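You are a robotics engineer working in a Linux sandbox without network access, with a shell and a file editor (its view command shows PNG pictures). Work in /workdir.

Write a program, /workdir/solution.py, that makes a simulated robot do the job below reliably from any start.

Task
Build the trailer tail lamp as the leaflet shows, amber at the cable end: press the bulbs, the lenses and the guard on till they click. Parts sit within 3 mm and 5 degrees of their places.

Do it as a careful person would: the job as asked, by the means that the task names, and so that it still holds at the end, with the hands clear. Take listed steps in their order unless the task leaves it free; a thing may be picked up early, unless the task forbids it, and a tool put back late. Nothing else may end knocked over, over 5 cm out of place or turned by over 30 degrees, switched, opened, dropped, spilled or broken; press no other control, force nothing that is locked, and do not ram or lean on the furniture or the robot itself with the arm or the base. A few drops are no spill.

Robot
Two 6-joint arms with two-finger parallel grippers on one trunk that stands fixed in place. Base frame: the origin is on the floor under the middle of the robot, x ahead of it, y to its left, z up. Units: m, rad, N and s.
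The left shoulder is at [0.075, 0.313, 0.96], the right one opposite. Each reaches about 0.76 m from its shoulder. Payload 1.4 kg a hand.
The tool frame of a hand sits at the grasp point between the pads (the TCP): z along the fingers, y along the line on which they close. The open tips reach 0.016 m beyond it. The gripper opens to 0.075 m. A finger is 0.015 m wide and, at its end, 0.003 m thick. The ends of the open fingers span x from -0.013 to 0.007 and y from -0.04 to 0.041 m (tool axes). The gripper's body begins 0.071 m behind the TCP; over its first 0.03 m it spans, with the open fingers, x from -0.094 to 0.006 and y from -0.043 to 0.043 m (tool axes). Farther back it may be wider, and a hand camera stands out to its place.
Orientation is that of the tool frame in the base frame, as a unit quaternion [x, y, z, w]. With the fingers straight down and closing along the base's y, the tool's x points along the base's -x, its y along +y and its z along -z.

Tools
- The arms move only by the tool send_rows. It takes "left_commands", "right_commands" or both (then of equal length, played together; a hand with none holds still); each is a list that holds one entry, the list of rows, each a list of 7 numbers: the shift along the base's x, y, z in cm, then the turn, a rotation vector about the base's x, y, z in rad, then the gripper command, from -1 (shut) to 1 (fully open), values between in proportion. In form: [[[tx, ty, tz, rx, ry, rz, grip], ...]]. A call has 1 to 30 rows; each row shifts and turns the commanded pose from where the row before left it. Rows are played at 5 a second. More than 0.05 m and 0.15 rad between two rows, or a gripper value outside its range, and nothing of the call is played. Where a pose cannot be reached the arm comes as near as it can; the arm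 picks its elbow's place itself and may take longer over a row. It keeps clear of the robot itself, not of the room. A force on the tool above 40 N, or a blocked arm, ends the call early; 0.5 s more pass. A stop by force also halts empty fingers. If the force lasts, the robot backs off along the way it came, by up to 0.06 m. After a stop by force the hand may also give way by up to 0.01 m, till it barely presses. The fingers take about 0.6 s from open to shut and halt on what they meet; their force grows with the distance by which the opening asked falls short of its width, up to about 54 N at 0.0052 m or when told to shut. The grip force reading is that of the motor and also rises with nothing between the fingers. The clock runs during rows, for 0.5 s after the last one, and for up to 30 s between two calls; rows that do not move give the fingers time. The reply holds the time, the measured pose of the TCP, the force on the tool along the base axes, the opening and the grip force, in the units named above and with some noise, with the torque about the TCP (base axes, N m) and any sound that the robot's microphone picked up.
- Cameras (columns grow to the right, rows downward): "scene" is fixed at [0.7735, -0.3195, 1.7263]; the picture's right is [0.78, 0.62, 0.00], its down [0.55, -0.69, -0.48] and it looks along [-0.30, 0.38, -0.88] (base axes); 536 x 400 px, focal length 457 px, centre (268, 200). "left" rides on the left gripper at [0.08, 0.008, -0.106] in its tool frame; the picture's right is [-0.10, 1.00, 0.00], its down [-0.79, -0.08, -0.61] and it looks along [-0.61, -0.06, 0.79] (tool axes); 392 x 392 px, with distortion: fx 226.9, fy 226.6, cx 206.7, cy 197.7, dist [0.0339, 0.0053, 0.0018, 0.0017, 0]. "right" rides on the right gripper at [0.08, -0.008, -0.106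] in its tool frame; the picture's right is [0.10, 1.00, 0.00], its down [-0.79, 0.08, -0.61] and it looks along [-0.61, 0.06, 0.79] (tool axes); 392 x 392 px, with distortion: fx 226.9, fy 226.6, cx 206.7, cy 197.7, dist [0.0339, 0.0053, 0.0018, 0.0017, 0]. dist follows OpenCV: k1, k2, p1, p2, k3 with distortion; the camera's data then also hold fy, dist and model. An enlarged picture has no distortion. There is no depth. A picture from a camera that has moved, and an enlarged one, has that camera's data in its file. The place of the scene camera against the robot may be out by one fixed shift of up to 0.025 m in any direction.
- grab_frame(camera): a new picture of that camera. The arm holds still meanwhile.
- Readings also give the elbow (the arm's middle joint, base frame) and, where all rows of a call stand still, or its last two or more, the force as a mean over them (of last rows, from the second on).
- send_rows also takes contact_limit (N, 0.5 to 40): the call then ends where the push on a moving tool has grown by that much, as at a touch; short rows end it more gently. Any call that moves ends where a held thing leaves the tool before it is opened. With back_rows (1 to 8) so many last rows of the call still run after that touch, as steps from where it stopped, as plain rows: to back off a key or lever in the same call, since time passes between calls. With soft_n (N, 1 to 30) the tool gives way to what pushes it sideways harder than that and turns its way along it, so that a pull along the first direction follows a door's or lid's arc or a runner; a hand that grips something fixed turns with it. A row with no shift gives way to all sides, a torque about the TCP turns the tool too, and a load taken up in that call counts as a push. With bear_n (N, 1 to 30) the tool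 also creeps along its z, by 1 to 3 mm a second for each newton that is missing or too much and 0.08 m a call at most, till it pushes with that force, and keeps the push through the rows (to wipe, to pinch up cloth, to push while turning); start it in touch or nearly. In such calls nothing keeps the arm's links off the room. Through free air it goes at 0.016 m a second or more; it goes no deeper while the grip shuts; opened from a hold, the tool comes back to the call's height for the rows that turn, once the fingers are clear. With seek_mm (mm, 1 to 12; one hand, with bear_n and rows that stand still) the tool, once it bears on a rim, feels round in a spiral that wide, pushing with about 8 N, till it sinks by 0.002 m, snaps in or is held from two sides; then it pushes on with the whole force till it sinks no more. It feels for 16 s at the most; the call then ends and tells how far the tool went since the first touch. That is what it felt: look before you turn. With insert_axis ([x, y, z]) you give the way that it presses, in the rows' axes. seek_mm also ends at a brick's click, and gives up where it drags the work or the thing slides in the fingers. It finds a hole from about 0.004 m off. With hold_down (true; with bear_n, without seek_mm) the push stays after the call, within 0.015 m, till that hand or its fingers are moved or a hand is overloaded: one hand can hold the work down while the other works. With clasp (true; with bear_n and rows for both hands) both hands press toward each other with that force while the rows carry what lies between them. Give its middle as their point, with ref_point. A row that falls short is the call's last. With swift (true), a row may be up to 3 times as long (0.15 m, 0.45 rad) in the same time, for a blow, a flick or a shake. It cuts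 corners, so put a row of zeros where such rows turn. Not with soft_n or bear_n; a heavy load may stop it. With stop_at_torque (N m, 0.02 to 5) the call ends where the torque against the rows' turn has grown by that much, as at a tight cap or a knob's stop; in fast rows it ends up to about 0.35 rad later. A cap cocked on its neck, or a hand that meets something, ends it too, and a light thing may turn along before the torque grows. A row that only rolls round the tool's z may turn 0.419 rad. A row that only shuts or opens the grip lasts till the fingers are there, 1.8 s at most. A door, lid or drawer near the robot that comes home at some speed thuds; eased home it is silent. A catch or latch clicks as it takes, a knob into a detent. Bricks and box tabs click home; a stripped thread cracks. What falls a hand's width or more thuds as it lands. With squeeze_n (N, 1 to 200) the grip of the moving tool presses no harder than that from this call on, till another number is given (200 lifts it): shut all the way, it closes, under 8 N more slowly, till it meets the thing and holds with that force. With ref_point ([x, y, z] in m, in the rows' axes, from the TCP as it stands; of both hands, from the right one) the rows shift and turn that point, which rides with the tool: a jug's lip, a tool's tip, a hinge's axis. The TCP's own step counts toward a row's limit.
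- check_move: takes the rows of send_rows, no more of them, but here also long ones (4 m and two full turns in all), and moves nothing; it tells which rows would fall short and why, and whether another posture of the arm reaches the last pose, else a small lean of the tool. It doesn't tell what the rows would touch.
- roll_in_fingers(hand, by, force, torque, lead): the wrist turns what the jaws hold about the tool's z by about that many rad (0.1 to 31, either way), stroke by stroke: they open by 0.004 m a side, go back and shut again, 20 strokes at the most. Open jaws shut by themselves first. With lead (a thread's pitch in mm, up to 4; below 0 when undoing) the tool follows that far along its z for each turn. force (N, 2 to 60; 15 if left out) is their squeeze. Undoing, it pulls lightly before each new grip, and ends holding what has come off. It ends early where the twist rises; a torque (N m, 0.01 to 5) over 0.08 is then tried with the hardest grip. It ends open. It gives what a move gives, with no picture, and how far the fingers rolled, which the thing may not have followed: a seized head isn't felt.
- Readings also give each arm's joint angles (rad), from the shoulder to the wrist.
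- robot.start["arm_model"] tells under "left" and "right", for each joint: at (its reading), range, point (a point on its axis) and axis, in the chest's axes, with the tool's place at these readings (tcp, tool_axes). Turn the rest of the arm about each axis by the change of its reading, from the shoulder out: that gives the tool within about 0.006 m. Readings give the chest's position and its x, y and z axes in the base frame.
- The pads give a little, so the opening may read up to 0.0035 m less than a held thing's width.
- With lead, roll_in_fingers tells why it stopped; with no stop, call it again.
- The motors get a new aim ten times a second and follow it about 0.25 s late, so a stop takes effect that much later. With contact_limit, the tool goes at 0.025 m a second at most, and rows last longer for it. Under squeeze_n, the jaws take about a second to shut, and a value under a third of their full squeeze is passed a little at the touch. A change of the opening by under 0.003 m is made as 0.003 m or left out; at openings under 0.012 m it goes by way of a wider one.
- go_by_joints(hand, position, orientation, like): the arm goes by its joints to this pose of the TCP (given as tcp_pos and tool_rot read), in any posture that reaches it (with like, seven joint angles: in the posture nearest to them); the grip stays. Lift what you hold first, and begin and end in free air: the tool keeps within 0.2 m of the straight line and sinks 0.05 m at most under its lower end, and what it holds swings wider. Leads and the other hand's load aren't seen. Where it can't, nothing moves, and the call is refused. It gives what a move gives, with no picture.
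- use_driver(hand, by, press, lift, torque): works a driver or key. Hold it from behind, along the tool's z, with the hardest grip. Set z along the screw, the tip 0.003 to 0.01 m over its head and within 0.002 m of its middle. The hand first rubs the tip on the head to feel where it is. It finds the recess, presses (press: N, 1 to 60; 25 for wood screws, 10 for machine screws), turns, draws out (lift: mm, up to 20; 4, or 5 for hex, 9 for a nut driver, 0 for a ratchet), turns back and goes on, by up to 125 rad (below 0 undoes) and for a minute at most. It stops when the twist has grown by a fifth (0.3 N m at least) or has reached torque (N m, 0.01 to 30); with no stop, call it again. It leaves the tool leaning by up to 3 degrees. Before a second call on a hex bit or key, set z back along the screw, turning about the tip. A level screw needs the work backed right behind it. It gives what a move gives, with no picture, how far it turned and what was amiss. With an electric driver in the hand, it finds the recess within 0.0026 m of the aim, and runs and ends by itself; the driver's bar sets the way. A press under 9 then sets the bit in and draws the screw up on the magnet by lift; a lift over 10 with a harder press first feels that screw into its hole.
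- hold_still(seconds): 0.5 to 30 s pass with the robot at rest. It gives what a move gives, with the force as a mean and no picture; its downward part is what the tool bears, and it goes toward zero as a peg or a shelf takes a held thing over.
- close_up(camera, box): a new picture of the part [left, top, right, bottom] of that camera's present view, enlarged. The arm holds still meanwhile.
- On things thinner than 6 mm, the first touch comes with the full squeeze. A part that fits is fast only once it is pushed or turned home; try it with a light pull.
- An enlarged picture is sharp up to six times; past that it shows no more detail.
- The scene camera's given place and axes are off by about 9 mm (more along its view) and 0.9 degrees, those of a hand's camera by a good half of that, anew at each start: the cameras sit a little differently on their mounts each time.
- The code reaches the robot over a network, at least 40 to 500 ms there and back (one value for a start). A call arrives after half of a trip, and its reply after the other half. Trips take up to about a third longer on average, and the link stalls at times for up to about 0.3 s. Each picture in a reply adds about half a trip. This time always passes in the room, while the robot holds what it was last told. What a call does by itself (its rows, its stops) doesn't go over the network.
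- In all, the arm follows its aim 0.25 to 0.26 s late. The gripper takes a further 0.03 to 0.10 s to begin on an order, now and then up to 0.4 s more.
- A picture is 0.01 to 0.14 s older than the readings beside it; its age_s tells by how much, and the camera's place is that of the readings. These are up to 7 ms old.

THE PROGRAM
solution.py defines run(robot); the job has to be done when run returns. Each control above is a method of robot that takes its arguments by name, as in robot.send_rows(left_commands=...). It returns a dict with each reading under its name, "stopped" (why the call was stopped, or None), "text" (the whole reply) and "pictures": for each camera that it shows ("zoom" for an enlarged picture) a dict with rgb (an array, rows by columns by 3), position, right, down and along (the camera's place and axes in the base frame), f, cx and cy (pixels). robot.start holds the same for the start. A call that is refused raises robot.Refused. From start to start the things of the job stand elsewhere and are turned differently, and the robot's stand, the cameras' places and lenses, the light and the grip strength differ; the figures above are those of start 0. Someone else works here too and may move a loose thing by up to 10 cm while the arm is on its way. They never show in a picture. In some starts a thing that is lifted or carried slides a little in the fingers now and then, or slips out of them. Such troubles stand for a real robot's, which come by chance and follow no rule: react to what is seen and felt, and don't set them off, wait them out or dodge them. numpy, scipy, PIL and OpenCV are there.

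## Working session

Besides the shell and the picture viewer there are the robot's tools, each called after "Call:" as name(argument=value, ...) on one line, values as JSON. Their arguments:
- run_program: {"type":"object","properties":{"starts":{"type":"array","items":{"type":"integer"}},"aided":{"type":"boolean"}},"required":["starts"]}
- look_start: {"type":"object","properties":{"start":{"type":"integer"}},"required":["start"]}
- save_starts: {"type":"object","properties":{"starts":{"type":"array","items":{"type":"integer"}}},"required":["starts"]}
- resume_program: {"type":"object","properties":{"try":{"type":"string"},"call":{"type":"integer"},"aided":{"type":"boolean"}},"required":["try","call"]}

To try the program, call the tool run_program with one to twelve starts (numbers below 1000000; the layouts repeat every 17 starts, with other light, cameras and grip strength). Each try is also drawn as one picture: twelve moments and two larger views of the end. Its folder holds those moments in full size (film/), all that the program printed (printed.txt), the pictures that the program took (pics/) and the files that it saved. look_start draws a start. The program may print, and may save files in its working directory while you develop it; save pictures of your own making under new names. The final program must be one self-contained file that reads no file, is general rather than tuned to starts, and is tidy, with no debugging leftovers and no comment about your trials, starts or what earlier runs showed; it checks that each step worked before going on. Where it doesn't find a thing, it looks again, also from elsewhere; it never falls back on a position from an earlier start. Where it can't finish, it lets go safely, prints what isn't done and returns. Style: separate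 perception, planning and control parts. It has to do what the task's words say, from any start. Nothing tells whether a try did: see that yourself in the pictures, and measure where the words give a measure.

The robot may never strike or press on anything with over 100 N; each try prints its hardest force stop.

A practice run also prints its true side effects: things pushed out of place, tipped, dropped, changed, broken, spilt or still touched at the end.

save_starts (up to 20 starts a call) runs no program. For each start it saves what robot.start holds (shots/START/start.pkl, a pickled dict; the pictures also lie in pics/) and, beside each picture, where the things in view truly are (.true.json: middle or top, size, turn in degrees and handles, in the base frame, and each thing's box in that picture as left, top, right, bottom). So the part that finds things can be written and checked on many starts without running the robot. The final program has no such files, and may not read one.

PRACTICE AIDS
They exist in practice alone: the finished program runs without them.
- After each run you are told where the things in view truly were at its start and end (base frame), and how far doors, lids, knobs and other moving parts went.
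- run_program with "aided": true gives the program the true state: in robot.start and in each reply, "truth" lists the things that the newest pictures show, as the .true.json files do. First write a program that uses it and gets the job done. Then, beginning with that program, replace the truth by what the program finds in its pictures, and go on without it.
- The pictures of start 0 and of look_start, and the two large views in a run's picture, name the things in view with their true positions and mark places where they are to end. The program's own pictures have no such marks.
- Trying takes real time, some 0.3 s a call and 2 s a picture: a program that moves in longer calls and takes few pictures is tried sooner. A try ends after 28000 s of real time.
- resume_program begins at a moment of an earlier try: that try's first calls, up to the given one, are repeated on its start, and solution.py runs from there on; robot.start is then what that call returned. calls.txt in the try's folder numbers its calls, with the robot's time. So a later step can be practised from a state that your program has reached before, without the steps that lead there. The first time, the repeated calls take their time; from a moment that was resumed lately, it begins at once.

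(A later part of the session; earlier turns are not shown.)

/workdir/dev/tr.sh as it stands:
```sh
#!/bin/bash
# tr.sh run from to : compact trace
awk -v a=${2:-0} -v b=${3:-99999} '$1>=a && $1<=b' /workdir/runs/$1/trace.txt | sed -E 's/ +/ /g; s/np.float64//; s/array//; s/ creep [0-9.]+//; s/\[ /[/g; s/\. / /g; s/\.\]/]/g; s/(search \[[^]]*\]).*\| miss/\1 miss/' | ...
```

```bash
cd /workdir; W=200 dev/tr.sh 027_start25 166 420 | grep -v "fit \|miss " | head -150
```

```text
 166 === FIT bulb amber -0.102 t=418
 166 PUT left cost inf tilt 17 az -87 at [374 306 794] w 24
 166 LAY None
 166 ASIDE left cost 4.5 tilt -34 az -149 at [384 -26 761] w 24
 169 in hand [0.5 0.1 -0.8 7.7 8.1 -0.7]
 175 FETCH left cost 0.0 tilt 15 az 21 at [384 -26 773] w 24
 179 !!! LOST bulb [383.8 -25.7 773 ]
 185 FETCH left cost 0.5 tilt 47 az 19 at [380 -18 752] w 24
 202 shut 22.4
 204 in hand [1 0 1.7 1.3 0 -1.1]
 204 PUT left cost 0.0 tilt -31 az -89 at [374 306 794] w 24
 208 in hand [0 0 0 0 0 0]
 214 in hand [-0.7 0 -0.5 -6.8 146.1 -5.4]
 214 PUT left cost inf tilt -40 az -90 at [373 306 794] w 24
 214 LAY None
 214 ASIDE left cost 1.1 tilt 42 az 0 at [382 -17 754] w 24
 217 in hand [0.7 -0.2 -0.6 -22.2 -18.6 -17.8]
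 226 FETCH left cost 0.5 tilt 47 az 0 at [382 -17 752] w 24
 231 FETCH left cost 0.5 tilt 47 az -14 at [384 -19 752] w 24
 236 FETCH left cost 0.9 tilt 47 az -25 at [384 -21 752] w 24
 239 FETCH left cost 0.5 tilt 47 az -1 at [382 -21 752] w 24
 244 FETCH left cost 0.5 tilt 47 az -16 at [384 -20 752] w 24
 249 FETCH left cost 0.9 tilt 47 az -30 at [384 -22 752] w 24
 256 FETCH left cost 0.5 tilt 47 az -17 at [382 -22 752] w 24
 259 FETCH left cost 0.5 tilt 47 az -2 at [382 -20 752] w 24
 269 FETCH left cost 0.6 tilt 43 az -17 at [384 -19 752] w 24
 272 FETCH left cost 0.5 tilt 47 az -2 at [382 -20 752] w 24
 278 FETCH left cost 0.5 tilt 47 az -16 at [384 -20 752] w 24
 287 FETCH left cost 0.9 tilt 47 az -24 at [383 -21 752] w 24
 294 FETCH left cost 1.0 tilt 43 az -36 at [383 -22 752] w 24
 297 FETCH left cost 0.5 tilt 47 az 0 at [380 -20 752] w 24
 306 FETCH left cost 0.5 tilt 47 az -15 at [383 -19 752] w 24
 316 FETCH left cost 0.7 tilt 43 az -35 at [384 -22 752] w 24
 319 FETCH left cost 0.5 tilt 47 az -1 at [380 -21 752] w 24
 324 FETCH left cost 0.5 tilt 47 az -14 at [384 -19 752] w 24
 330 FETCH left cost 0.7 tilt 43 az -33 at [384 -21 752] w 24
 333 FETCH left cost 0.5 tilt 47 az -1 at [381 -21 752] w 24
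 338 FETCH left cost 0.5 tilt 47 az -15 at [384 -19 752] w 24
 343 FETCH left cost 0.7 tilt 43 az -34 at [384 -22 752] w 24
 346 FETCH left cost 0.5 tilt 47 az -1 at [381 -21 752] w 24
 353 FETCH left cost 0.5 tilt 47 az -16 at [384 -20 752] w 24
 360 FETCH left cost 0.7 tilt 43 az -35 at [383 -22 752] w 24
 363 FETCH left cost 0.5 tilt 47 az -1 at [381 -21 752] w 24
 368 FETCH left cost 0.5 tilt 47 az -14 at [384 -19 752] w 24
 375 FETCH left cost 0.7 tilt 43 az -32 at [384 -21 752] w 24
 378 FETCH left cost 0.5 tilt 47 az -1 at [381 -21 752] w 24
 385 FETCH left cost 0.5 tilt 47 az -16 at [384 -19 752] w 24
 388 FETCH left cost 0.7 tilt 43 az -31 at [384 -22 752] w 24
 391 FETCH left cost 0.5 tilt 47 az -1 at [381 -21 752] w 24
 396 FETCH left cost 0.5 tilt 47 az -15 at [384 -19 752] w 24
 407 FETCH left cost 0.7 tilt 43 az -35 at [384 -22 752] w 24
 410 FETCH left cost 0.5 tilt 47 az -1 at [380 -21 752] w 24
 418 END t=991 cpu=27
```

```bash
cd /workdir; cat src/p0_head.py src/p1_geometry.py src/p2_kinematics.py
```

```text
"""Builds the trailer tail lamp: reflectors, bulbs, lenses and the stone guard.

The file has five parts: geometry, kinematics, perception, planning and control, followed by the job.
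Poses are 4 x 4 matrices. The world frame is the base frame, pinned to the bench by the lamp housing.
"""
import functools
import itertools
from collections import Counter
from dataclasses import dataclass

import cv2
import numpy as np
from scipy import ndimage
from scipy.optimize import least_squares
from scipy.spatial import ConvexHull
from scipy.spatial.transform import Rotation


# ======================================================================================================
# Geometry. Most functions also take stacks of angles and poses.
# ======================================================================================================

UP = np.array([0.0, 0.0, 1.0])
BENCH_Z = 0.74


def rot_about(axis, angle):
    m = np.zeros((*np.shape(angle), 3, 3))
    i, j = (axis + 1) % 3, (axis + 2) % 3
    m[..., axis, axis] = 1
    m[..., i, i] = m[..., j, j] = np.cos(angle)
    m[..., j, i], m[..., i, j] = np.sin(angle), -np.sin(angle)
    return m


rot_x, rot_y, rot_z = (functools.partial(rot_about, axis) for axis in range(3))


def rot_exp(vector):
    return cv2.Rodrigues(np.array(vector, float))[0]


def rot_log(matrix):
    return Rotation.from_matrix(matrix).as_rotvec()


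def pose(rot=np.eye(3), at=(0, 0, 0)):
    m = np.zeros((*np.broadcast_shapes(rot.shape[:-2], np.shape(at)[:-1]), 4, 4))
    m[..., :3, :3], m[..., :3, 3], m[..., 3, 3] = rot, at, 1
    return m


def turned(rot, vector):
    return (rot @ np.asarray(vector, float)[..., None])[..., 0]


def inverse(m):
    back = m[..., :3, :3].swapaxes(-1, -2)
    return pose(back, -turned(back, m[..., :3, 3]))


def apply(m, points):
    points = np.asarray(points, float)
    return points @ m[..., :3, :3].swapaxes(-1, -2) + (m[..., None, :3, 3] if points.ndim > 1 else m[..., :3, 3])


def shifted(m, by):
    return pose(m[..., :3, :3], m[..., :3, 3] + by)


def twist(x):
    """The pose with shift x[:3] and rotation vector x[3:6]."""
    return pose(rot_exp(x[3:6]), x[:3])


def untwist(m):
    return np.concatenate([m[..., :3, 3], rot_log(m[..., :3, :3])], -1)


def blend(a, b, t):
    turn = rot_log(b[:3, :3] @ a[:3, :3].T)
    return pose(rot_exp(turn * t) @ a[:3, :3], a[:3, 3] + t * (b[:3, 3] - a[:3, 3]))


def gap(a, b):
    """The distance and the angle between two poses."""
    cosine = ((a[..., :3, :3] * b[..., :3, :3]).sum((-1, -2)) - 1) / 2
    return np.linalg.norm(a[..., :3, 3] - b[..., :3, 3], axis=-1), np.arccos(np.clip(cosine, -1, 1))


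def unit(v):
    return v / (np.linalg.norm(v, axis=-1, keepdims=True) + 1e-12)


CORNERS = unit(np.array(list(itertools.product((-1.0, 0.0, 1.0), repeat=3))))


def angle_between(a, b):
    return np.arctan2(np.linalg.norm(np.cross(a, b)), np.dot(a, b))


def turn_between(a, b):
    """The shortest rotation that takes direction a to direction b."""
    return rot_exp(unit(np.cross(unit(a), unit(b))) * angle_between(a, b))


def heading(v):
    return np.arctan2(v[..., 1], v[..., 0])


def circle(count):
    return np.arange(count) * 2 * np.pi / count


def on_bench(x, y, yaw=0.0):
    return pose(rot_z(yaw), (x, y, BENCH_Z))


def flat_distance(a, b):
    return np.hypot(a[0] - b[0], a[1] - b[1])


class Solid:
    """A convex body, given by points whose hull it is."""

    def __init__(self, points, planes=None):
        self.points = np.asarray(points, float)
        self.planes = np.unique(np.round(ConvexHull(points).equations, 7), axis=0) if planes is None else planes
        self.low, self.high = self.points.min(0), self.points.max(0)

    @classmethod
    def box(cls, xs, ys, zs):
        return cls(list(itertools.product(xs, ys, zs)))

    @classmethod
    def round(cls, profile, x=0.0):
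        """A body of revolution about the vertical through (x, 0), from its (radius, height) pairs."""
        return cls([(x + r * np.cos(a), r * np.sin(a), z) for r, z in profile for a in circle(16)])

    def placed(self, m):
        normals = self.planes[:, :3] @ m[:3, :3].T
        return Solid(apply(m, self.points), np.c_[normals, self.planes[:, 3] - normals @ m[:3, 3]])

    def distance(self, points):
        """Each point's distance from the box around the body."""
        return np.linalg.norm(np.maximum(np.maximum(self.low - points, points - self.high), 0), axis=-1)

    def holds(self, point, margin):
        """Whether a point lies in the body, or within margin of it."""
        return (self.planes[:, :3] @ point + self.planes[:, 3]).max() < margin

    def hides(self, points, eye):
        """Which points the body hides from the eye."""
        length = np.linalg.norm(eye - points, axis=1)
        slope = (eye - points) @ self.planes[:, :3].T / length[:, None]
        slope[np.abs(slope) < 1e-9] = 1e-9
        t = -(points @ self.planes[:, :3].T + self.planes[:, 3]) / slope
        enter, leave = np.where(slope < 0, t, -9).max(1), np.where(slope > 0, t, 9).min(1)
        return (leave > np.maximum(enter, 0) + 0.0015) & (enter < length)


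# ======================================================================================================
# Kinematics: the arm as it is read, and the arm as the pictures show it to be
# ======================================================================================================

SIDES = ("left", "right")
ARM_FOOT = {"left": np.array([0.06, 0.3, 0.96]), "right": np.array([0.06, -0.3, 0.96])}
SHOULDER, UPPER_ARM, FOREARM, WRIST, ELBOW_BEND = 0.02, 0.264, 0.25224, 0.074, 0.2402
TOOL = np.array([0.044, 0.0, 0.1663])
# Joints: azimuth, shoulder, elbow, wrist pitch, wrist yaw, roll.
JOINT_LOW = np.array([-2.0, -1.536, ELBOW_BEND + 0.1, -1.536, -1.536, -2.059])
JOINT_HIGH = np.array([2.0, 2.059, 3.054, 1.536, 1.536, 2.059])
FULL_OPENING, NO_LOAD = 0.075, np.zeros((0, 3))
PARKED = {side: np.array([1.35 * np.sign(foot[1]), -0.1, 1.7, 1.3, 0, 0]) for side, foot in ARM_FOOT.items()}


def hand_rot(azimuth, tilt):
    """The fingers lean by tilt towards azimuth and close across it; the camera looks that way too."""
    return rot_z(azimuth) @ rot_y(np.pi - tilt)


def link_pitches(q):
    return np.cumsum(q[..., 1:4], -1) - (0, ELBOW_BEND, 0)


def skeleton(side, q):
    """A point on each joint's axis, the axes, and the pose of the TCP."""
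    plane, pitch = rot_z(q[..., 0]), link_pitches(q)
    steps = np.zeros((*q.shape, 3))
    steps[..., 1, 0] = SHOULDER
    steps[..., 2:5, ::2] = np.stack([np.sin(pitch), np.cos(pitch)], -1) * [[UPPER_ARM], [FOREARM], [WRIST]]
    points = ARM_FOOT[side] + np.cumsum(steps, -2) @ plane.swapaxes(-1, -2)
    wrist = plane @ rot_y(pitch[..., 2])
    hand = wrist @ rot_x(q[..., 4]) @ rot_z(q[..., 5])
    axes = np.stack([plane[..., 2], *[plane[..., 1]] * 3, wrist[..., 0], hand[..., 2]], -2)
    return points, axes, pose(hand, points[..., 5, :] + hand @ TOOL)


def forward(side, q):
    return skeleton(side, q)[2]


def backward(side, m):
    """The joint angles for a pose of the TCP; not numbers if it is too far."""
    w = apply(m, -TOOL) - ARM_FOOT[side]
    azimuth = heading(w)
    r = rot_z(-azimuth) @ m[..., :3, :3]
    pitch = np.arctan2(r[..., 0, 2], r[..., 2, 2]) % (2 * np.pi)
    x, z = np.hypot(w[..., 0], w[..., 1]) - SHOULDER - WRIST * np.sin(pitch), w[..., 2] - WRIST * np.cos(pitch)
    cosine = (x * x + z * z - UPPER_ARM ** 2 - FOREARM ** 2) / (2 * UPPER_ARM * FOREARM)
    bend = np.arccos(np.where(np.abs(cosine) <= 1, cosine, np.nan))
    shoulder = np.arctan2(x, z) - np.arctan2(FOREARM * np.sin(bend), UPPER_ARM + FOREARM * np.cos(bend))
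    elbow = bend + ELBOW_BEND
    return np.stack([azimuth, shoulder, elbow, pitch - shoulder - elbow,
                     -np.arcsin(np.clip(r[..., 1, 2], -1, 1)), np.arctan2(r[..., 1, 0], r[..., 1, 1])], -1)


def joint_room(q):
    """How far the joints are from their nearest end."""
    return np.nan_to_num(np.minimum(q - JOINT_LOW, JOINT_HIGH - q).min(-1), nan=-1.0)


class ArmModel:
    """Maps joint readings to true poses; it learns from pictures of the housing."""

    # Expected sizes of: joint zeros (6), sag (3), the foot's pose (6), the camera's mount (6).
    SPREAD = np.r_[0.004, 0.015, 0.015, 0.05, 0.015, 0.06, [0.008] * 3,
                   [0.03] * 3, 0.012, 0.015, 0.03, [0.004] * 3, [0.006] * 3]
    # The shares of the upper arm, the forearm and the hand in the weight about each joint.
    LEVERS = np.array([[0, 0.5, 0, 0, 0, 0], [0, 0.4, 0.75, 0, 0, 0], [0, 0.1, 0.25, 1, 0, 0]])

    def __init__(self, side, mount):
        self.side, self.given_mount = side, mount
        self.forget()

    def forget(self):
        self.sightings, self.ready = [], False
        self.adopt(np.zeros(len(self.SPREAD)))

    def adopt(self, x):
        self.x = x
        self.foot = pose(at=ARM_FOOT[self.side]) @ twist(x[9:15]) @ pose(at=-ARM_FOOT[self.side])
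        self.mount = self.given_mount @ twist(x[15:21])

    def share_trunk(self, other):
        """Takes the trunk's place from the other arm's model."""
        moved = untwist(pose(at=-ARM_FOOT[self.side]) @ other.foot @ pose(at=ARM_FOOT[self.side]))
        self.adopt(np.r_[self.x[:9], moved, self.x[15:]])

    def offsets(self, q):
        return self.x[:6] + np.sin(link_pitches(q)) @ self.LEVERS * np.r_[0, self.x[6:9], 0, 0]

    def tcp(self, q):
        return self.foot @ forward(self.side, q + self.offsets(q))

    def camera(self, q):
        return self.tcp(q) @ self.mount

    def joints(self, m):
        """The readings at which the TCP truly has this pose."""
        q = backward(self.side, inverse(self.foot) @ m)
        return q - self.offsets(q - self.x[:6])

    def learn(self, q, housing, seen, covariance):
        """Takes in that at readings q the housing had the pose seen in the camera's frame."""
        tcp = apply(inverse(self.camera(q) @ seen), self.tcp(q)[:3, 3])
        lever = np.eye(6)
        lever[:3, 3:] = np.cross(np.eye(3), tcp)
        unmodelled = lever @ np.diag([0.0005] * 3 + [0.002] * 3) ** 2 @ lever.T
        self.sightings.append((q, housing, seen, np.linalg.cholesky(np.linalg.inv(covariance + unmodelled)).T))
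        self.adopt(least_squares(self.misfit, self.x, x_scale=self.SPREAD, max_nfev=8).x)

    def agreeing(self):
        """How many of the sightings the model explains."""
        return sum(gap(self.camera(q) @ seen, housing)[0] < 0.003 for q, housing, seen, _ in self.sightings)

    def misfit(self, x):
        self.adopt(x)
        q, housing, seen, weight = map(np.array, zip(*self.sightings))
        errors = turned(weight, untwist(inverse(self.camera(q) @ seen) @ housing))
        errors /= (1 + (errors ** 2).sum(1, keepdims=True) / 40) ** 0.25
        return np.r_[errors.ravel(), x / self.SPREAD]
```

```bash
cd /workdir; cat src/p3a_camera.py
```

```text
# ======================================================================================================
# Perception, 1: pictures, and fitting the outline of a shape to them
# ======================================================================================================

# From the logarithms of red, green and blue to redness, blueness and (with less weight) brightness.
HUE_AXES = np.float32([[0.5, -0.25, 0.06], [-0.5, -0.25, 0.06], [0, 0.5, 0.06]])
EDGE_BORDER = 70
BLOOM = 0.45    # pixels by which a bright area looks wider than it is


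def given_pose(picture):
    u, _, v = np.linalg.svd(np.array([picture["right"], picture["down"], picture["along"]], float).T)
    return pose(u @ v, picture["position"])


def stitch(tiles):
    """One picture from enlarged parts of a camera's view."""
    f = min(tile["f"] for tile in tiles)
    spans = [(np.array([[0, 0], tile["rgb"].shape[1::-1]]) - (tile["cx"], tile["cy"])) * f / tile["f"] for tile in tiles]
    low, high = np.min(spans, (0, 1)), np.max(spans, (0, 1))
    rgb = np.zeros((*np.floor(high - low).astype(int)[::-1], 3), np.uint8)
    for tile, span in zip(tiles, spans):
        k = f / tile["f"]
        corner = np.maximum(np.floor(span[0] - low).astype(int), 0)
        part = rgb[corner[1]:int(span[1, 1] - low[1]) + 1, corner[0]:int(span[1, 0] - low[0]) + 1]
        part[:] = cv2.warpAffine(np.ascontiguousarray(tile["rgb"], np.uint8),
                                 np.c_[k * np.eye(2), span[0] - low - corner + (k - 1) / 2], part.shape[1::-1],
                                 flags=cv2.INTER_CUBIC, borderMode=cv2.BORDER_REPLICATE)
    return dict(tiles[0], rgb=rgb, f=f, cx=-low[0], cy=-low[1])


def edge_maps(image, contrast):
    """An image's slopes, and its edges as the cosine and sine of twice their direction; all saturate."""
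    gy, gx = np.gradient(np.atleast_3d(cv2.GaussianBlur(image, (0, 0), 0.8)) / contrast, axis=(0, 1))
    energy = (gx * gx + gy * gy).sum(2) + 0.25
    return np.tanh(gx[..., 0] / 3), np.tanh(gy[..., 0] / 3), (gx * gx - gy * gy).sum(2) / energy, 2 * (gx * gy).sum(2) / energy


class View:
    """An undistorted picture, with its camera's pose and the bodies of the hand that stand in it."""

    def __init__(self, picture, arm=None, q=None, blinds=()):
        self.given, self.arm, self.q, self.blinds = given_pose(picture), arm, q, blinds
        self.f = picture["f"]
        self.centre = np.array([picture["cx"], picture["cy"]]) - 0.5
        self.rgb = np.ascontiguousarray(picture["rgb"], np.uint8)
        self.size = np.array(self.rgb.shape[1::-1])
        if picture.get("dist") is not None:
            lens = np.array([[self.f, 0, self.centre[0]], [0, picture["fy"], self.centre[1]], [0, 0, 1]])
            ideal = np.array([[self.f, 0, self.centre[0]], [0, self.f, self.centre[1]], [0, 0, 1]])
            maps = cv2.initUndistortRectifyMap(lens, np.array(picture["dist"], float), None, ideal,
                                               tuple(map(int, self.size)), cv2.CV_32FC1)
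            self.rgb = cv2.remap(self.rgb, *maps, cv2.INTER_CUBIC, borderMode=cv2.BORDER_REPLICATE)
        light = np.log(self.rgb.astype(np.float32) + 20)
        self.maps = {"grey": np.sqrt(self.rgb.astype(np.float32) / 255).mean(2), "colour": light @ HUE_AXES}
        self.known_edges = {}
        self.locate(self.given if arm is None else arm.camera(q))

    def locate(self, camera):
        self.pose, self.from_world, self.eye = camera, inverse(camera), camera[:3, 3]

    def project(self, points):
        c = apply(self.from_world, points)
        return self.f * c[..., :2] / np.maximum(c[..., 2:], 1e-3) + self.centre

    def rays(self, pixels):
        flat = (np.asarray(pixels, float) - self.centre) / self.f
        return unit(np.concatenate([flat, np.ones_like(flat[..., :1])], -1)) @ self.pose[:3, :3].T

    def at_height(self, pixels, z):
        rays = self.rays(pixels)
        return self.eye + rays * (z - self.eye[2]) / np.minimum(rays[..., 2:], -1e-3)

    def scale(self, point):
        """Pixels per metre at a point."""
        return self.f / max(apply(self.from_world, point)[2], 0.02)

    def detail(self, points):
        """Pixels per metre at points of a level plane, along the way in which it is foreshortened."""
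        return self.f * (self.eye - points)[..., 2] / ((self.eye - points) ** 2).sum(-1)

    def shows(self, points, solids=(), border=3):
        pixels, local = self.project(points), apply(self.from_world, points)
        seen = ((pixels > border) & (pixels < self.size - 1 - border)).all(1) & (local[:, 2] > 0.02)
        for solid in self.blinds:
            seen[seen] = ~solid.hides(local[seen], np.zeros(3))
        for solid in solids:
            seen[seen] = ~solid.hides(points[seen], self.eye)
        return seen

    def sample(self, name, pixels):
        pixels = pixels.astype(np.float32)
        return cv2.remap(self.maps[name], pixels[..., 0], pixels[..., 1], cv2.INTER_LINEAR,
                         borderMode=cv2.BORDER_REPLICATE)

    def edges(self, name, shrink, contrast):
        """The edge maps of a shrunk map, with a border."""
        if (name, shrink, contrast) not in self.known_edges:
            image = cv2.resize(self.maps[name], None, fx=shrink, fy=shrink, interpolation=cv2.INTER_AREA)
            self.known_edges[name, shrink, contrast] = [np.pad(m, EDGE_BORDER) for m in edge_maps(image, contrast)]
        return self.known_edges[name, shrink, contrast]


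# An outline is an array with one row per point: its place, its tangent, and the way to its brighter side
# (zero if either side may be the brighter).

def ring(radius, z, count, outward=0, x=0.0):
    out = rot_z(circle(count))[..., 0]
    return np.c_[out * radius + (x, 0, z), np.cross(UP, out), out * outward]


def line(a, b, count, bright=(0, 0, 0)):
    a, b = np.array(a, float), np.array(b, float)
    t = 0.05 + 0.9 * (np.arange(count)[:, None] + 0.5) / count
    return np.c_[a + t * (b - a), np.tile(unit(b - a), (count, 1)), np.tile(bright, (count, 1))]


def oblong(xs, ys, z, counts, outward=0):
    return np.concatenate(
        [line((xs[0], y, z), (xs[1], y, z), counts[0], (0, s * outward, 0)) for y, s in zip(ys, (-1, 1))]
        + [line((x, ys[0], z), (x, ys[1], z), counts[1], (s * outward, 0, 0)) for x, s in zip(xs, (-1, 1))])


def silhouette(profile, eye, step):
    """The outline, as seen from the eye, of a convex body of revolution given by (radius, height) pairs."""
    points = np.concatenate([ring(r, z, 48)[:, :3] for r, z in profile])
    along = unit(points.mean(0) - eye)
    right = unit(np.cross(along, np.eye(3)[np.abs(along).argmin()]))
    local = (points - eye) @ np.array([right, np.cross(along, right), along]).T
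    flat = local[:, :2] / local[:, 2:] * local[:, 2].mean()
    corners = ConvexHull(flat).vertices
    corners = np.r_[corners, corners[0]]
    way = np.r_[0, np.cumsum(np.linalg.norm(np.diff(flat[corners], axis=0), axis=1))]
    marks = np.arange(step / 2, way[-1], step)
    here, ahead = (np.array([np.interp(s, way, column) for column in points[corners].T]).T for s in (marks, marks + 1e-4))
    return np.c_[here, unit(ahead - here), 0 * here]


def facing(outline, eye, least=0.0):
    """The points of a ring that have the eye on their outer side, or on their darker side if they have one."""
    out = np.where(outline[:, 6:].any(), -outline[:, 6:], np.cross(outline[:, 3:6], UP))
    return outline[(unit(eye - outline[:, :3]) * out).sum(1) > least]


def unhidden(outline, solids, eye):
    for solid in solids:
        outline = outline[~solid.hides(outline[:, :3], eye)]
    return outline


def find_edges(view, name, pixels, normals, signs, reach):
    """For each pixel, the offset along its normal of the best edge within reach, and that edge's slope."""
    step = max(0.5, reach / 16)
    s = np.arange(-reach - 4 * step, reach + 4.01 * step, step)
    along = pixels[:, None] + s[None, :, None] * normals[:, None]
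    across = max(1.5, 2 * step) * normals[:, None, ::-1] * (1, -1)
    profile = sum(view.sample(name, along + k * across) for k in (-1, 0, 1)) / 3
    slope = ndimage.gaussian_filter1d(profile, 1.4, axis=1, order=1) / step
    if slope.ndim == 3:
        slope = np.linalg.norm(slope, axis=2)
    else:
        slope = np.where(signs[:, None] == 0, np.abs(slope), slope * signs[:, None])
    inner = slope[:, 1:-1]
    merit = np.maximum(inner, 0) ** 0.7 * np.exp(-0.5 * (s[1:-1] / (0.6 * reach + 0.5)) ** 2)
    merit[(inner < slope[:, :-2]) | (inner <= slope[:, 2:])] = 0
    rows, best = np.arange(len(pixels)), merit.argmax(1) + 1
    a, b, c = slope[rows, best - 1], slope[rows, best], slope[rows, best + 1]
    offset = s[best] + step * np.clip(0.5 * (a - c) / np.minimum(a - 2 * b + c, -1e-9), -1, 1)
    return offset, np.where(merit.max(1) > 0, b * 2 * step, 0)


def outline_in(view, shape, m, solids):
    """The visible points of a shape's outline at pose m: their places in it, pixels, normals and bright sides."""
    outline = shape.outline(apply(inverse(m), view.eye))
    points, tangents, brights = np.split(outline[view.shows(apply(m, outline[:, :3]), solids)], 3, axis=1)
    pixels = view.project(apply(m, points))
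    normals = unit(view.project(apply(m, points + 1e-4 * tangents)) - pixels)[:, ::-1] * (-1, 1)
    bright = view.project(apply(m, points + 1e-4 * brights)) - pixels
    return points, pixels, normals, np.sign(np.round((bright * normals).sum(1), 9))


@dataclass
class Fit:
    pose: np.ndarray
    covariance: np.ndarray
    support: float      # the share of the visible outline that lies on edges of the picture
    quality: float = 0.0    # also weighs how well the edges' directions agree, and how much is in view


def fit_outline(view, shape, start, spread, reaches, solids, prior):
    """Moves a shape from start till its outline lies on the picture's edges.

    spread: how far the pose may be from prior, as three shifts and three turns in the world's axes.
    reaches: how far to look for edges in each round, in metres at the shape.
    """
    root = np.kron(np.eye(2), prior[:3, :3]) / np.array(spread)[:, None]
    m, stiffness, swell = start, np.eye(7), 0.0     # the seventh unknown: how far outside the outline the edges seem to be
    stiffness[:6, :6] = root.T @ root
    for reach in reaches:
        points, pixels, normals, signs = outline_in(view, shape, m, solids)
        if len(points) < 12:
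            return Fit(m, np.linalg.inv(stiffness)[:6, :6], 0.0)
        scale = view.scale(apply(m, points.mean(0)))
        outward = np.sign(((pixels - view.project(apply(m, shape.middle))) * normals).sum(1)) * shape.edge_doubt * scale
        pixels, width = pixels + (swell * outward)[:, None] * normals, max(1.5, reach * scale)
        offsets, slopes = find_edges(view, shape.map, pixels, normals, signs, width)
        targets = pixels + (offsets + BLOOM * signs)[:, None] * normals
        strength, noise = np.clip(slopes / shape.contrast, 0, 1), max(0.35, 0.2 * width)
        for _ in range(4):
            error, jacobian = edge_errors(view, m, points, targets, normals)
            error, jacobian = error + swell * outward, np.c_[jacobian, outward]
            weight = strength ** 2 / (noise ** 2 + error ** 2) / 4
            information = stiffness + jacobian.T @ (jacobian * weight[:, None])
            pull = stiffness @ np.r_[untwist(inverse(prior) @ m), swell] + jacobian.T @ (weight * error)
            step = -np.linalg.solve(information, pull)
            m, swell = m @ twist(step), swell + step[6]
    return Fit(m, np.linalg.inv(information)[:6, :6], np.mean((np.abs(error) < max(0.8, 0.35 * width)) & (strength > 0.4)))


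def edge_errors(view, m, points, targets, normals):
    """The distances in pixels of a shape's points from their edges, and how they change with its pose."""
    local = view.from_world @ m
    c = apply(local, points)
    flat = c[:, :2] / c[:, 2:]
    error = ((view.f * flat + view.centre - targets) * normals).sum(1)
    gradient = (view.f / c[:, 2:] * np.c_[normals, -(flat * normals).sum(1)]) @ local[:3, :3]
    return error, np.c_[gradient, np.cross(points, gradient)]


def slide_outline(view, shape, m, reach, solids, pitch=0.00125):
    """Slides a shape's outline across the picture by up to reach, in steps of pitch; gives the best pose and its merit."""
    points, pixels, normals, signs = outline_in(view, shape, m, solids)
    if len(points) < 12:
        return m, 0.0
    centre = apply(m, points.mean(0))
    shrink = min(1.0, 0.7 ** round(-np.log(pitch * view.scale(centre)) / np.log(0.7)))
    span = min(int(reach * view.scale(centre) * shrink) + 1, EDGE_BORDER - 1)
    slope_x, slope_y, cosine, sine = view.edges(shape.map, shrink, shape.contrast)
    merit = 0
    for (u, v), (nx, ny), sign in zip(np.round((pixels + 0.5) * shrink - 0.5).astype(int) + EDGE_BORDER, normals, signs):
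        window = np.s_[v - span:v + span + 1, u - span:u + span + 1]
        if sign:
            merit = merit + sign * (nx * slope_x[window] + ny * slope_y[window])
        else:
            merit = merit + (nx * nx - ny * ny) * cosine[window] + 2 * nx * ny * sine[window]
    shift = (np.array(np.unravel_index(merit.argmax(), merit.shape))[::-1] - span) / shrink
    turn = turn_between(centre - view.eye, view.rays(view.project(centre) + shift))
    return pose(at=view.eye) @ pose(turn) @ pose(at=-view.eye) @ m, merit.max() / len(points)


def best_fit(view, shape, starts, reach, spread, solids=(), finest=0.001):
    """Slides a shape from each of several poses, and fits it from the two that do best."""
    slid = sorted(((*slide_outline(view, shape, m, reach, solids), m) for m in starts), key=lambda each: -each[1])
    fits = []
    for m, _, start in slid[:2]:
        fit = fit_outline(view, shape, m, spread, (0.003, 0.002, 0.0015, 0.001, finest), solids, start)
        if finest < 0.001:      # edges that run side by side may have been taken for one another
            m = slide_outline(view, shape, pose(start[:3, :3], fit.pose[:3, 3]), 0.003, solids, 0.0005)[0]
            second = fit_outline(view, shape, m, spread, (0.001, 0.001, finest, finest), solids, start)
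            fit = second if second.support > fit.support + 0.05 else fit
        merit = slide_outline(view, shape, fit.pose, 0, solids)[1]
        outline = shape.outline(apply(inverse(fit.pose), view.eye))
        in_view = view.shows(apply(fit.pose, outline[:, :3]), solids).mean()
        fit.quality = (fit.support + merit) / 2 * min(1.0, in_view / 0.6)
        fits.append(fit)
    return max(fits, key=lambda fit: fit.quality)


def match_plan(view, plan, centre, radius, yaws, count, solids=()):
    """The poses at which the picture, laid flat at the plan's height, looks most like the plan."""
    half = int(radius / plan.step) + plan.image.shape[1] // 2
    lens = np.array([[view.f, 0, view.centre[0]], [0, view.f, view.centre[1]], [0, 0, 1]])
    grid = np.array([[plan.step, 0, -half * plan.step], [0, plan.step, -half * plan.step], [0, 0, plan.height], [0, 0, 1]])
    blur = 0.7 * plan.step * view.f / (1.4 * (view.eye[2] - BENCH_Z))
    blurred = cv2.GaussianBlur(view.maps["colour"], (0, 0), max(0.5, blur))
    peaks = []
    for yaw in yaws:
        frame = on_bench(*centre[:2], yaw)
        flat = cv2.warpPerspective(blurred, lens @ (view.from_world @ frame)[:3] @ grid, (2 * half, 2 * half),
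                                   flags=cv2.WARP_INVERSE_MAP | cv2.INTER_LINEAR, borderMode=cv2.BORDER_REPLICATE)
        merit = plan.match(flat)
        rows, columns = np.nonzero((merit > 0.15) & (merit == cv2.dilate(merit, np.ones((7, 7), np.uint8))))
        middles = (np.c_[columns, rows] + np.array(plan.image.shape[1::-1]) // 2 - half) * plan.step
        poses = frame @ pose(at=np.c_[middles, 0 * rows])
        seen = view.shows(poses[:, :3, 3] + UP * plan.height) & (np.hypot(*middles.T) < radius)
        peaks += zip(merit[rows, columns][seen], poses[seen])
    poses = np.reshape([m for _, m in sorted(peaks, key=lambda peak: -peak[0])[:40 * count]], (-1, 4, 4))
    best = []
    for m in poses[view.shows(poses[:, :3, 3] + UP * plan.height, solids)]:
        if not any(np.less(gap(m, other), (0.015, 0.2)).all() for other in best):
            best.append(m)
            if len(best) == count:
                break
    return best
```

```bash
cd /workdir; cat src/p3b_shapes.py src/p3c_parts.py
```

```text
# ======================================================================================================
# Perception, 2: the shapes of the parts and of the hand
# ======================================================================================================

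# Colours, as their differences in redness, blueness and brightness from the bench.
METAL, PAPER, BLACK, ORANGE = (-0.1, 0.17, 0.0), (-0.08, 0.13, 0.05), (-0.1, 0.17, -0.25), (0.4, -0.3, -0.15)


@functools.lru_cache(maxsize=1)
def grain(size):
    """Faint noise, which keeps a blank part of a picture from matching anything."""
    return np.random.default_rng(0).normal(0, 0.02, size).astype(np.float32)


class Plan:
    """A coarse picture of a shape from above, painted from boxes: (x range, y range, colour)."""

    def __init__(self, half_size, height, step, boxes):
        self.height, self.step = height, step
        xs, ys = (np.arange(-round(half / step), round(half / step) + 1) * step for half in half_size)
        self.image = np.zeros((len(ys), len(xs), 3), np.float32)
        for box_x, box_y, colour in boxes:
            cover_x, cover_y = (np.clip(np.minimum(v - low, high - v) / step + 0.5, 0, 1)
                                for v, (low, high) in ((xs, box_x), (ys, box_y)))
            self.image += np.outer(cover_y, cover_x)[..., None] * (colour - self.image)
        self.image = cv2.GaussianBlur(self.image, (0, 0), 1.0)

    @classmethod
    def spot(cls, radius, height, colour):
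        side = (-0.85 * radius, 0.85 * radius)
        return cls((1.9 * radius, 1.9 * radius), height, radius / 5, [(side, side, colour)])

    def match(self, flat):
        return cv2.matchTemplate(flat + grain(flat.shape), self.image, cv2.TM_CCOEFF_NORMED)


class Rim:
    """A plan that is only a round edge, of any colour."""

    def __init__(self, radius, height):
        self.height, self.step = height, radius / 16
        y, x = np.mgrid[-20:21, -20:21]
        band, direction = np.exp(-0.5 * ((np.hypot(x, y) - 16) / 1.5) ** 2), np.arctan2(y, x)
        self.image = np.float32(np.dstack([np.cos(2 * direction) * band, np.sin(2 * direction) * band]) / band.sum())

    def match(self, flat):
        return cv2.matchTemplate(np.dstack(edge_maps(flat, 0.015)[2:]), self.image, cv2.TM_CCORR)


class Shape:
    """What a kind of thing looks like; outline(eye) gives its edges as seen from a place in its own frame."""
    map = "colour"          # the picture's map in which they are sought
    contrast = 0.02         # the step in that map which counts as a clear edge
    yaws = (0.0,)           # the turns at which its plans are tried
    guesses = 16            # how many of their best matches are followed up
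    height_doubt = 0.003    # how far a fit may move it up or down
    edge_doubt = 0.0        # how far a glossy surface may move its edges in or out
    rests = (pose(),)       # the poses in which it is laid out on the bench
    falls = ()              # the ways in which it may lie after a fall, each a stack of poses
    feet = ((0, 0, 0),)     # the points that go first into its seat
    least_quality = 0.6     # of a fit that counts as a find

    @property
    def points(self):
        return np.concatenate([solid.points for solid in self.solids])


class Housing(Shape):
    """Its origin is on the bench under the plate's middle; x runs away from the cable."""
    name, middle, size = "housing", (0, 0, 0.02), 0.2
    WELLS = (-0.102, -0.034, 0.034, 0.102)
    FLOOR, SOCKET_TOP, RIM = 0.020, 0.032, 0.034
    CABLE = [(x, 0, 0.011) for x in (-0.194, -0.19, -0.186)]
    map, contrast, least_quality = "grey", 0.03, 0.7
    yaws, rests = circle(72), (pose(), pose(rot_z(np.pi)))
    solids = ([Solid.box((-0.16, 0.16), (-0.047, 0.047), (0, 0.0195)),
               Solid.box((-0.2, -0.16), (-0.008, 0.008), (0, 0.018))]
              + [Solid.round([(0.0322, 0), (0.0322, 0.0335)], x) for x in WELLS]
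              + [Solid.box((s * 0.1384, s * 0.1536), (-0.027, 0.027), (0, 0.0315)) for s in (-1, 1)])
    plans = [Plan((0.19, 0.065), 0.024, 0.004,
                  [((-0.16, 0.16), (-0.047, 0.047), BLACK)]
                  + [((x - 0.022, x + 0.022), (-0.043, -0.034), PAPER) for x in WELLS]
                  + [((x - 0.009, x + 0.009), (-0.009, 0.009), METAL) for x in WELLS])]

    def outline(self, eye):
        labels = [oblong((x - 0.022, x + 0.022), (-0.043, -0.034), 0.0201, (10, 4), -1) for x in self.WELLS]
        plate = oblong((-0.16, 0.16), (-0.047, 0.047), 0.016, (40, 10), 1)
        towards = unit(eye - plate[:, :3])
        side_on = (towards * plate[:, 6:9]).sum(1)
        plate[side_on > 0, 2] = 0.003
        plate = plate[(side_on > -0.9 * towards[:, 2]) & (side_on < 0)]
        top = oblong((-0.156, 0.156), (-0.043, 0.043), self.FLOOR, (30, 8), 1)
        towards = unit(eye - top[:, :3])
        top = top[(towards * top[:, 6:9]).sum(1) < -1.1 * towards[:, 2]]
        low = unhidden(np.concatenate(labels + [plate, top]), self.solids[2:], eye)
        sockets = [np.r_[ring(0.011, self.SOCKET_TOP, 24, -1, x), ring(0.0078, 0.0313, 16, 1, x)] for x in self.WELLS]
        rims = [np.r_[facing(ring(0.0322, self.RIM, 28, -1, x), eye, -0.1), facing(ring(0.0287, self.RIM, 28, 1, x), eye, -0.1)]
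                for x in self.WELLS]
        return np.concatenate([low] + rims + sockets)


class Block(Shape):
    """The cork block for the bulbs. Its origin is on the bench under its middle; x runs along it."""
    name, middle, size = "block", (0, 0, 0.018), 0.13
    HOLES = (-0.084, -0.028, 0.028, 0.084)
    HOLE_FLOOR, TOP = 0.005, 0.018
    yaws, guesses = circle(90)[:45], 12
    solids = [Solid.box((-0.106, 0.106), (-0.022, 0.022), (0, TOP)),
              Solid.box((-0.126, 0.126), (-0.011, 0.011), (0, 0.003)),
              Solid.box((-0.121, 0.121), (-0.005, 0.005), (0, 0.006))]
    plans = [Plan((0.135, 0.032), TOP, 0.003,
                  [((-0.126, 0.126), (-0.011, 0.011), METAL), ((-0.106, 0.106), (-0.022, 0.022), (0.04, 0, -0.06))]
                  + [((x - 0.007, x + 0.007), (-0.007, 0.007), (0, 0.08, -0.3)) for x in HOLES])]

    def outline(self, eye):
        tabs = unhidden(oblong((-0.126, 0.126), (-0.011, 0.011), 0.002, (56, 5)), self.solids[:1], eye)
        return np.concatenate([oblong((-0.106, 0.106), (-0.022, 0.022), self.TOP, (24, 6)), tabs[np.abs(tabs[:, 0]) > 0.106]]
                              + [ring(0.0076, self.TOP, 16, 0, x) for x in self.HOLES])


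class Leaflet(Shape):
    """Its origin is the middle of its face's lower edge; y runs to its back."""
    name, middle, size = "leaflet", (0, 0, 0), 0.3
    FACE = [(-0.21, 0, 0.002), (0.21, 0, 0.002), (0.21, 0.153, 0.265), (-0.21, 0.153, 0.265)]
    contrast, yaws, guesses, least_quality = 0.03, circle(90), 3, 0.7
    solids = [Solid(FACE + [(-0.21, 0.193, 0), (0.21, 0.193, 0)])]
    plans = [Plan((0.24, 0.035), 0.0, 0.005, [((-0.21, 0.21), (0, 0.035), PAPER)])]

    def outline(self, eye):
        return np.concatenate([line(self.FACE[k - 1], self.FACE[k], n) for k, n in enumerate((20, 40, 20))])


# Sections of a finger in the tool frame: z, the x of its back edge, and its thickness.
FINGER = np.array([(0.016, -0.013, 0.003), (0, -0.0215, 0.006), (-0.02, -0.037, 0.01), (-0.041, -0.054, 0.02),
                   (-0.054, -0.096, 0.029), (-0.07, -0.096, 0.029)])
FINGER_FRONT = 0.007
PALM = Solid.box((-0.098, 0.007), (-0.047, 0.047), (-0.105, -0.064))
TRUNK = [Solid.box((-0.08, 0.16), (-0.44, 0.44), (0.8, 0.85)), Solid.box((-0.08, 0.01), (-0.035, 0.035), (0.85, 1.6)),
         *(Solid.box((x - 0.04, x + 0.04), (y - 0.04, y + 0.04), (0.85, 1.0)) for x, y, _ in ARM_FOOT.values())]


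def hand_solids(width, margin=0.0015):
    """The gripper's body and its fingers, in the tool frame."""
    return [PALM] + [Solid([(x, side * (width / 2 + y), z + margin) for z, back, thick in FINGER[pair]
                            for x in (back, FINGER_FRONT + margin) for y in (-margin, thick + margin)])
                     for side in (-1, 1) for pair in ([0, 2], [2, 3], [3, 4, 5])]


def arm_solids(model, q):
    """An arm's links and its hand, roughly."""
    joints, _, tcp = skeleton(model.side, q)
    ends = apply(model.foot, np.r_[joints[1:5], apply(tcp, [(-0.03, 0, -0.06), (0.06, 0, -0.11), (0, 0, -0.02)])])
    return [Solid(np.r_[a + 0.05 * CORNERS, b + 0.05 * CORNERS]) for a, b in zip(ends, ends[1:])]

def lying(height, tilt, count):
    """The poses of a round part on its side, with its origin at this height."""
    return pose(rot_z(circle(count)) @ rot_y(-tilt), UP * height)


def upside_down(height):
    return pose(rot_y(np.pi), [UP * height])


class Reflector(Shape):
    """Its origin is in the middle of its foot."""
    name, middle, size = "reflector", (0, 0, 0.011), 0.026
    RADIUS, HEIGHT = 0.023, 0.022
    least_quality = 0.5
    solids = [Solid.round([(RADIUS, 0), (RADIUS, HEIGHT)])]
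    plans = [Rim(0.022, HEIGHT), Plan.spot(RADIUS, 0.016, METAL)]
    falls = (upside_down(HEIGHT), lying(RADIUS, np.pi / 2, 24))

    def outline(self, eye):
        hole, rim, foot = ring(0.0114, 0.001, 24), ring(self.RADIUS, self.HEIGHT, 48), ring(self.RADIUS, 0, 32)
        sides = silhouette([(self.RADIUS, 0), (self.RADIUS, self.HEIGHT)], eye, 0.002)
        sides = sides[(np.abs(sides[:, 5]) > 0.9) & (abs(unit(eye)[2]) < 0.55)]
        if eye[2] < 0:
            return np.r_[foot, hole, facing(rim, eye), sides]
        if eye[2] < self.HEIGHT + 0.003:
            return np.r_[facing(foot, eye), facing(rim, eye), sides]
        through = hole[:, :3] + (eye - hole[:, :3]) * self.HEIGHT / eye[2]
        return np.r_[rim, ring(0.0211, self.HEIGHT, 48), facing(foot, eye), hole[np.hypot(*through.T[:2]) < 0.02], sides]


class Lens(Shape):
    """Its origin is in the middle of its foot."""
    name, middle, size = "lens", (0, 0, 0.023), 0.036
    RADIUS, HEIGHT = 0.028, 0.046
    PROFILE = [(0.028, 0), (0.028, 0.0296), (0.0269, 0.0344), (0.0238, 0.0402), (0.0179, 0.046)]
    contrast, edge_doubt = 0.015, 0.0003
    solids = [Solid.round(PROFILE)]
    plans = [Plan.spot(0.03, 0.024, colour) for colour in (ORANGE, PAPER)]
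    falls = (upside_down(HEIGHT), lying(RADIUS, np.pi / 2, 24))

    def outline(self, eye):
        end = ring(*self.PROFILE[-1], 32) if eye[2] > self.HEIGHT else facing(ring(*self.PROFILE[0], 32), eye)
        return np.r_[silhouette(self.PROFILE, eye, 0.002), end]


class Bulb(Shape):
    """Its origin is in the middle of its globe; z runs from the cap to the crown."""
    name, middle, size = "bulb", (0, 0, 0), 0.029
    RADIUS, FOOT, NECK, LEAN = 0.012, -0.028, -0.0108, np.radians(79)
    CAP = [(0.0035, FOOT), (0.00725, -0.0249), (0.00725, NECK)]
    GLOBE = [(0.00725, NECK), (0.0114, -0.0032), (0.012, 0.001), (0.0112, 0.0063), (0.008, 0.0103), (0.004, 0.012)]
    height_doubt, edge_doubt, least_quality, feet = 0.0005, 0.0003, 0.62, ((0, 0, FOOT),)
    solids = [Solid.round(CAP), Solid.round(GLOBE)]
    plans = [Plan.spot(0.012, 0.021, colour) for colour in (ORANGE, PAPER)]
    rests = (pose(at=UP * (Block.HOLE_FLOOR - FOOT)), *lying(RADIUS, LEAN, 24))

    def outline(self, eye):
        globe, cap = silhouette(self.GLOBE, eye, 0.001), silhouette(self.CAP, eye, 0.0008)
        cap = np.r_[cap[cap[:, 2] < self.NECK - 0.001], facing(ring(*self.CAP[-1], 32), eye, 0.3)]
        return np.r_[unhidden(globe[globe[:, 2] > self.NECK + 0.001], self.solids[:1], eye),
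                     unhidden(cap, self.solids[1:], eye)]


class Guard(Shape):
    """Its origin is on the bench under its middle; x runs along it."""
    name, middle, size = "guard", (0, 0, 0.057), 0.16
    HEIGHT, END = 0.062, 0.146
    feet = ((-END, 0, 0), (END, 0, 0))
    yaws, guesses, least_quality = circle(120)[:60], 4, 0.66
    solids = ([Solid.box((x - 0.0025, x + 0.0025), (-0.022, 0.022), (0, 0.062)) for x in (-0.146, 0.146)]
              + [Solid.box((-0.146, 0.146), (s * 0.019, s * 0.022), (0.052, 0.062)) for s in (-1, 1)]
              + [Solid.box((x - 0.003, x + 0.003), (-0.019, 0.019), (0.052, 0.062)) for x in (-0.068, 0, 0.068)])
    plans = [Plan((0.16, 0.036), HEIGHT - 0.003, 0.0025,
                  [((-0.146, 0.146), (y - 0.002, y + 0.002), METAL) for y in (-0.0205, 0.0205)]
                  + [((x - 0.003, x + 0.003), (-0.022, 0.022), METAL) for x in (-0.146, -0.068, 0, 0.068, 0.146)])]

    def outline(self, eye):
        top = self.HEIGHT - 0.0003
        edges = [line((-0.143, y, top), (0.143, y, top), 36) for y in (-0.022, -0.019, 0.019, 0.022)]
        edges += [line((x + dx, -0.019, top), (x + dx, 0.019, top), 8) for x in (-0.068, 0, 0.068) for dx in (-0.003, 0.003)]
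        for x in (-self.END, self.END):
            near = x + 0.0025 * np.sign(eye[0] - x)
            edges += [line((x + dx, -0.022, top), (x + dx, 0.022, top), 8) for dx in (-0.0025, 0.0025)]
            edges += [line((near, y, 0), (near, y, 0.052), 6) for y in (-0.022, 0.022)]
            edges.append(line((near, -0.022, 0), (near, 0.022, 0), 6))
        return unhidden(np.concatenate(edges), self.solids, eye)


HOUSING, BLOCK, LEAFLET = Housing(), Block(), Leaflet()
REFLECTOR, LENS, BULB, GUARD = Reflector(), Lens(), Bulb(), Guard()
```

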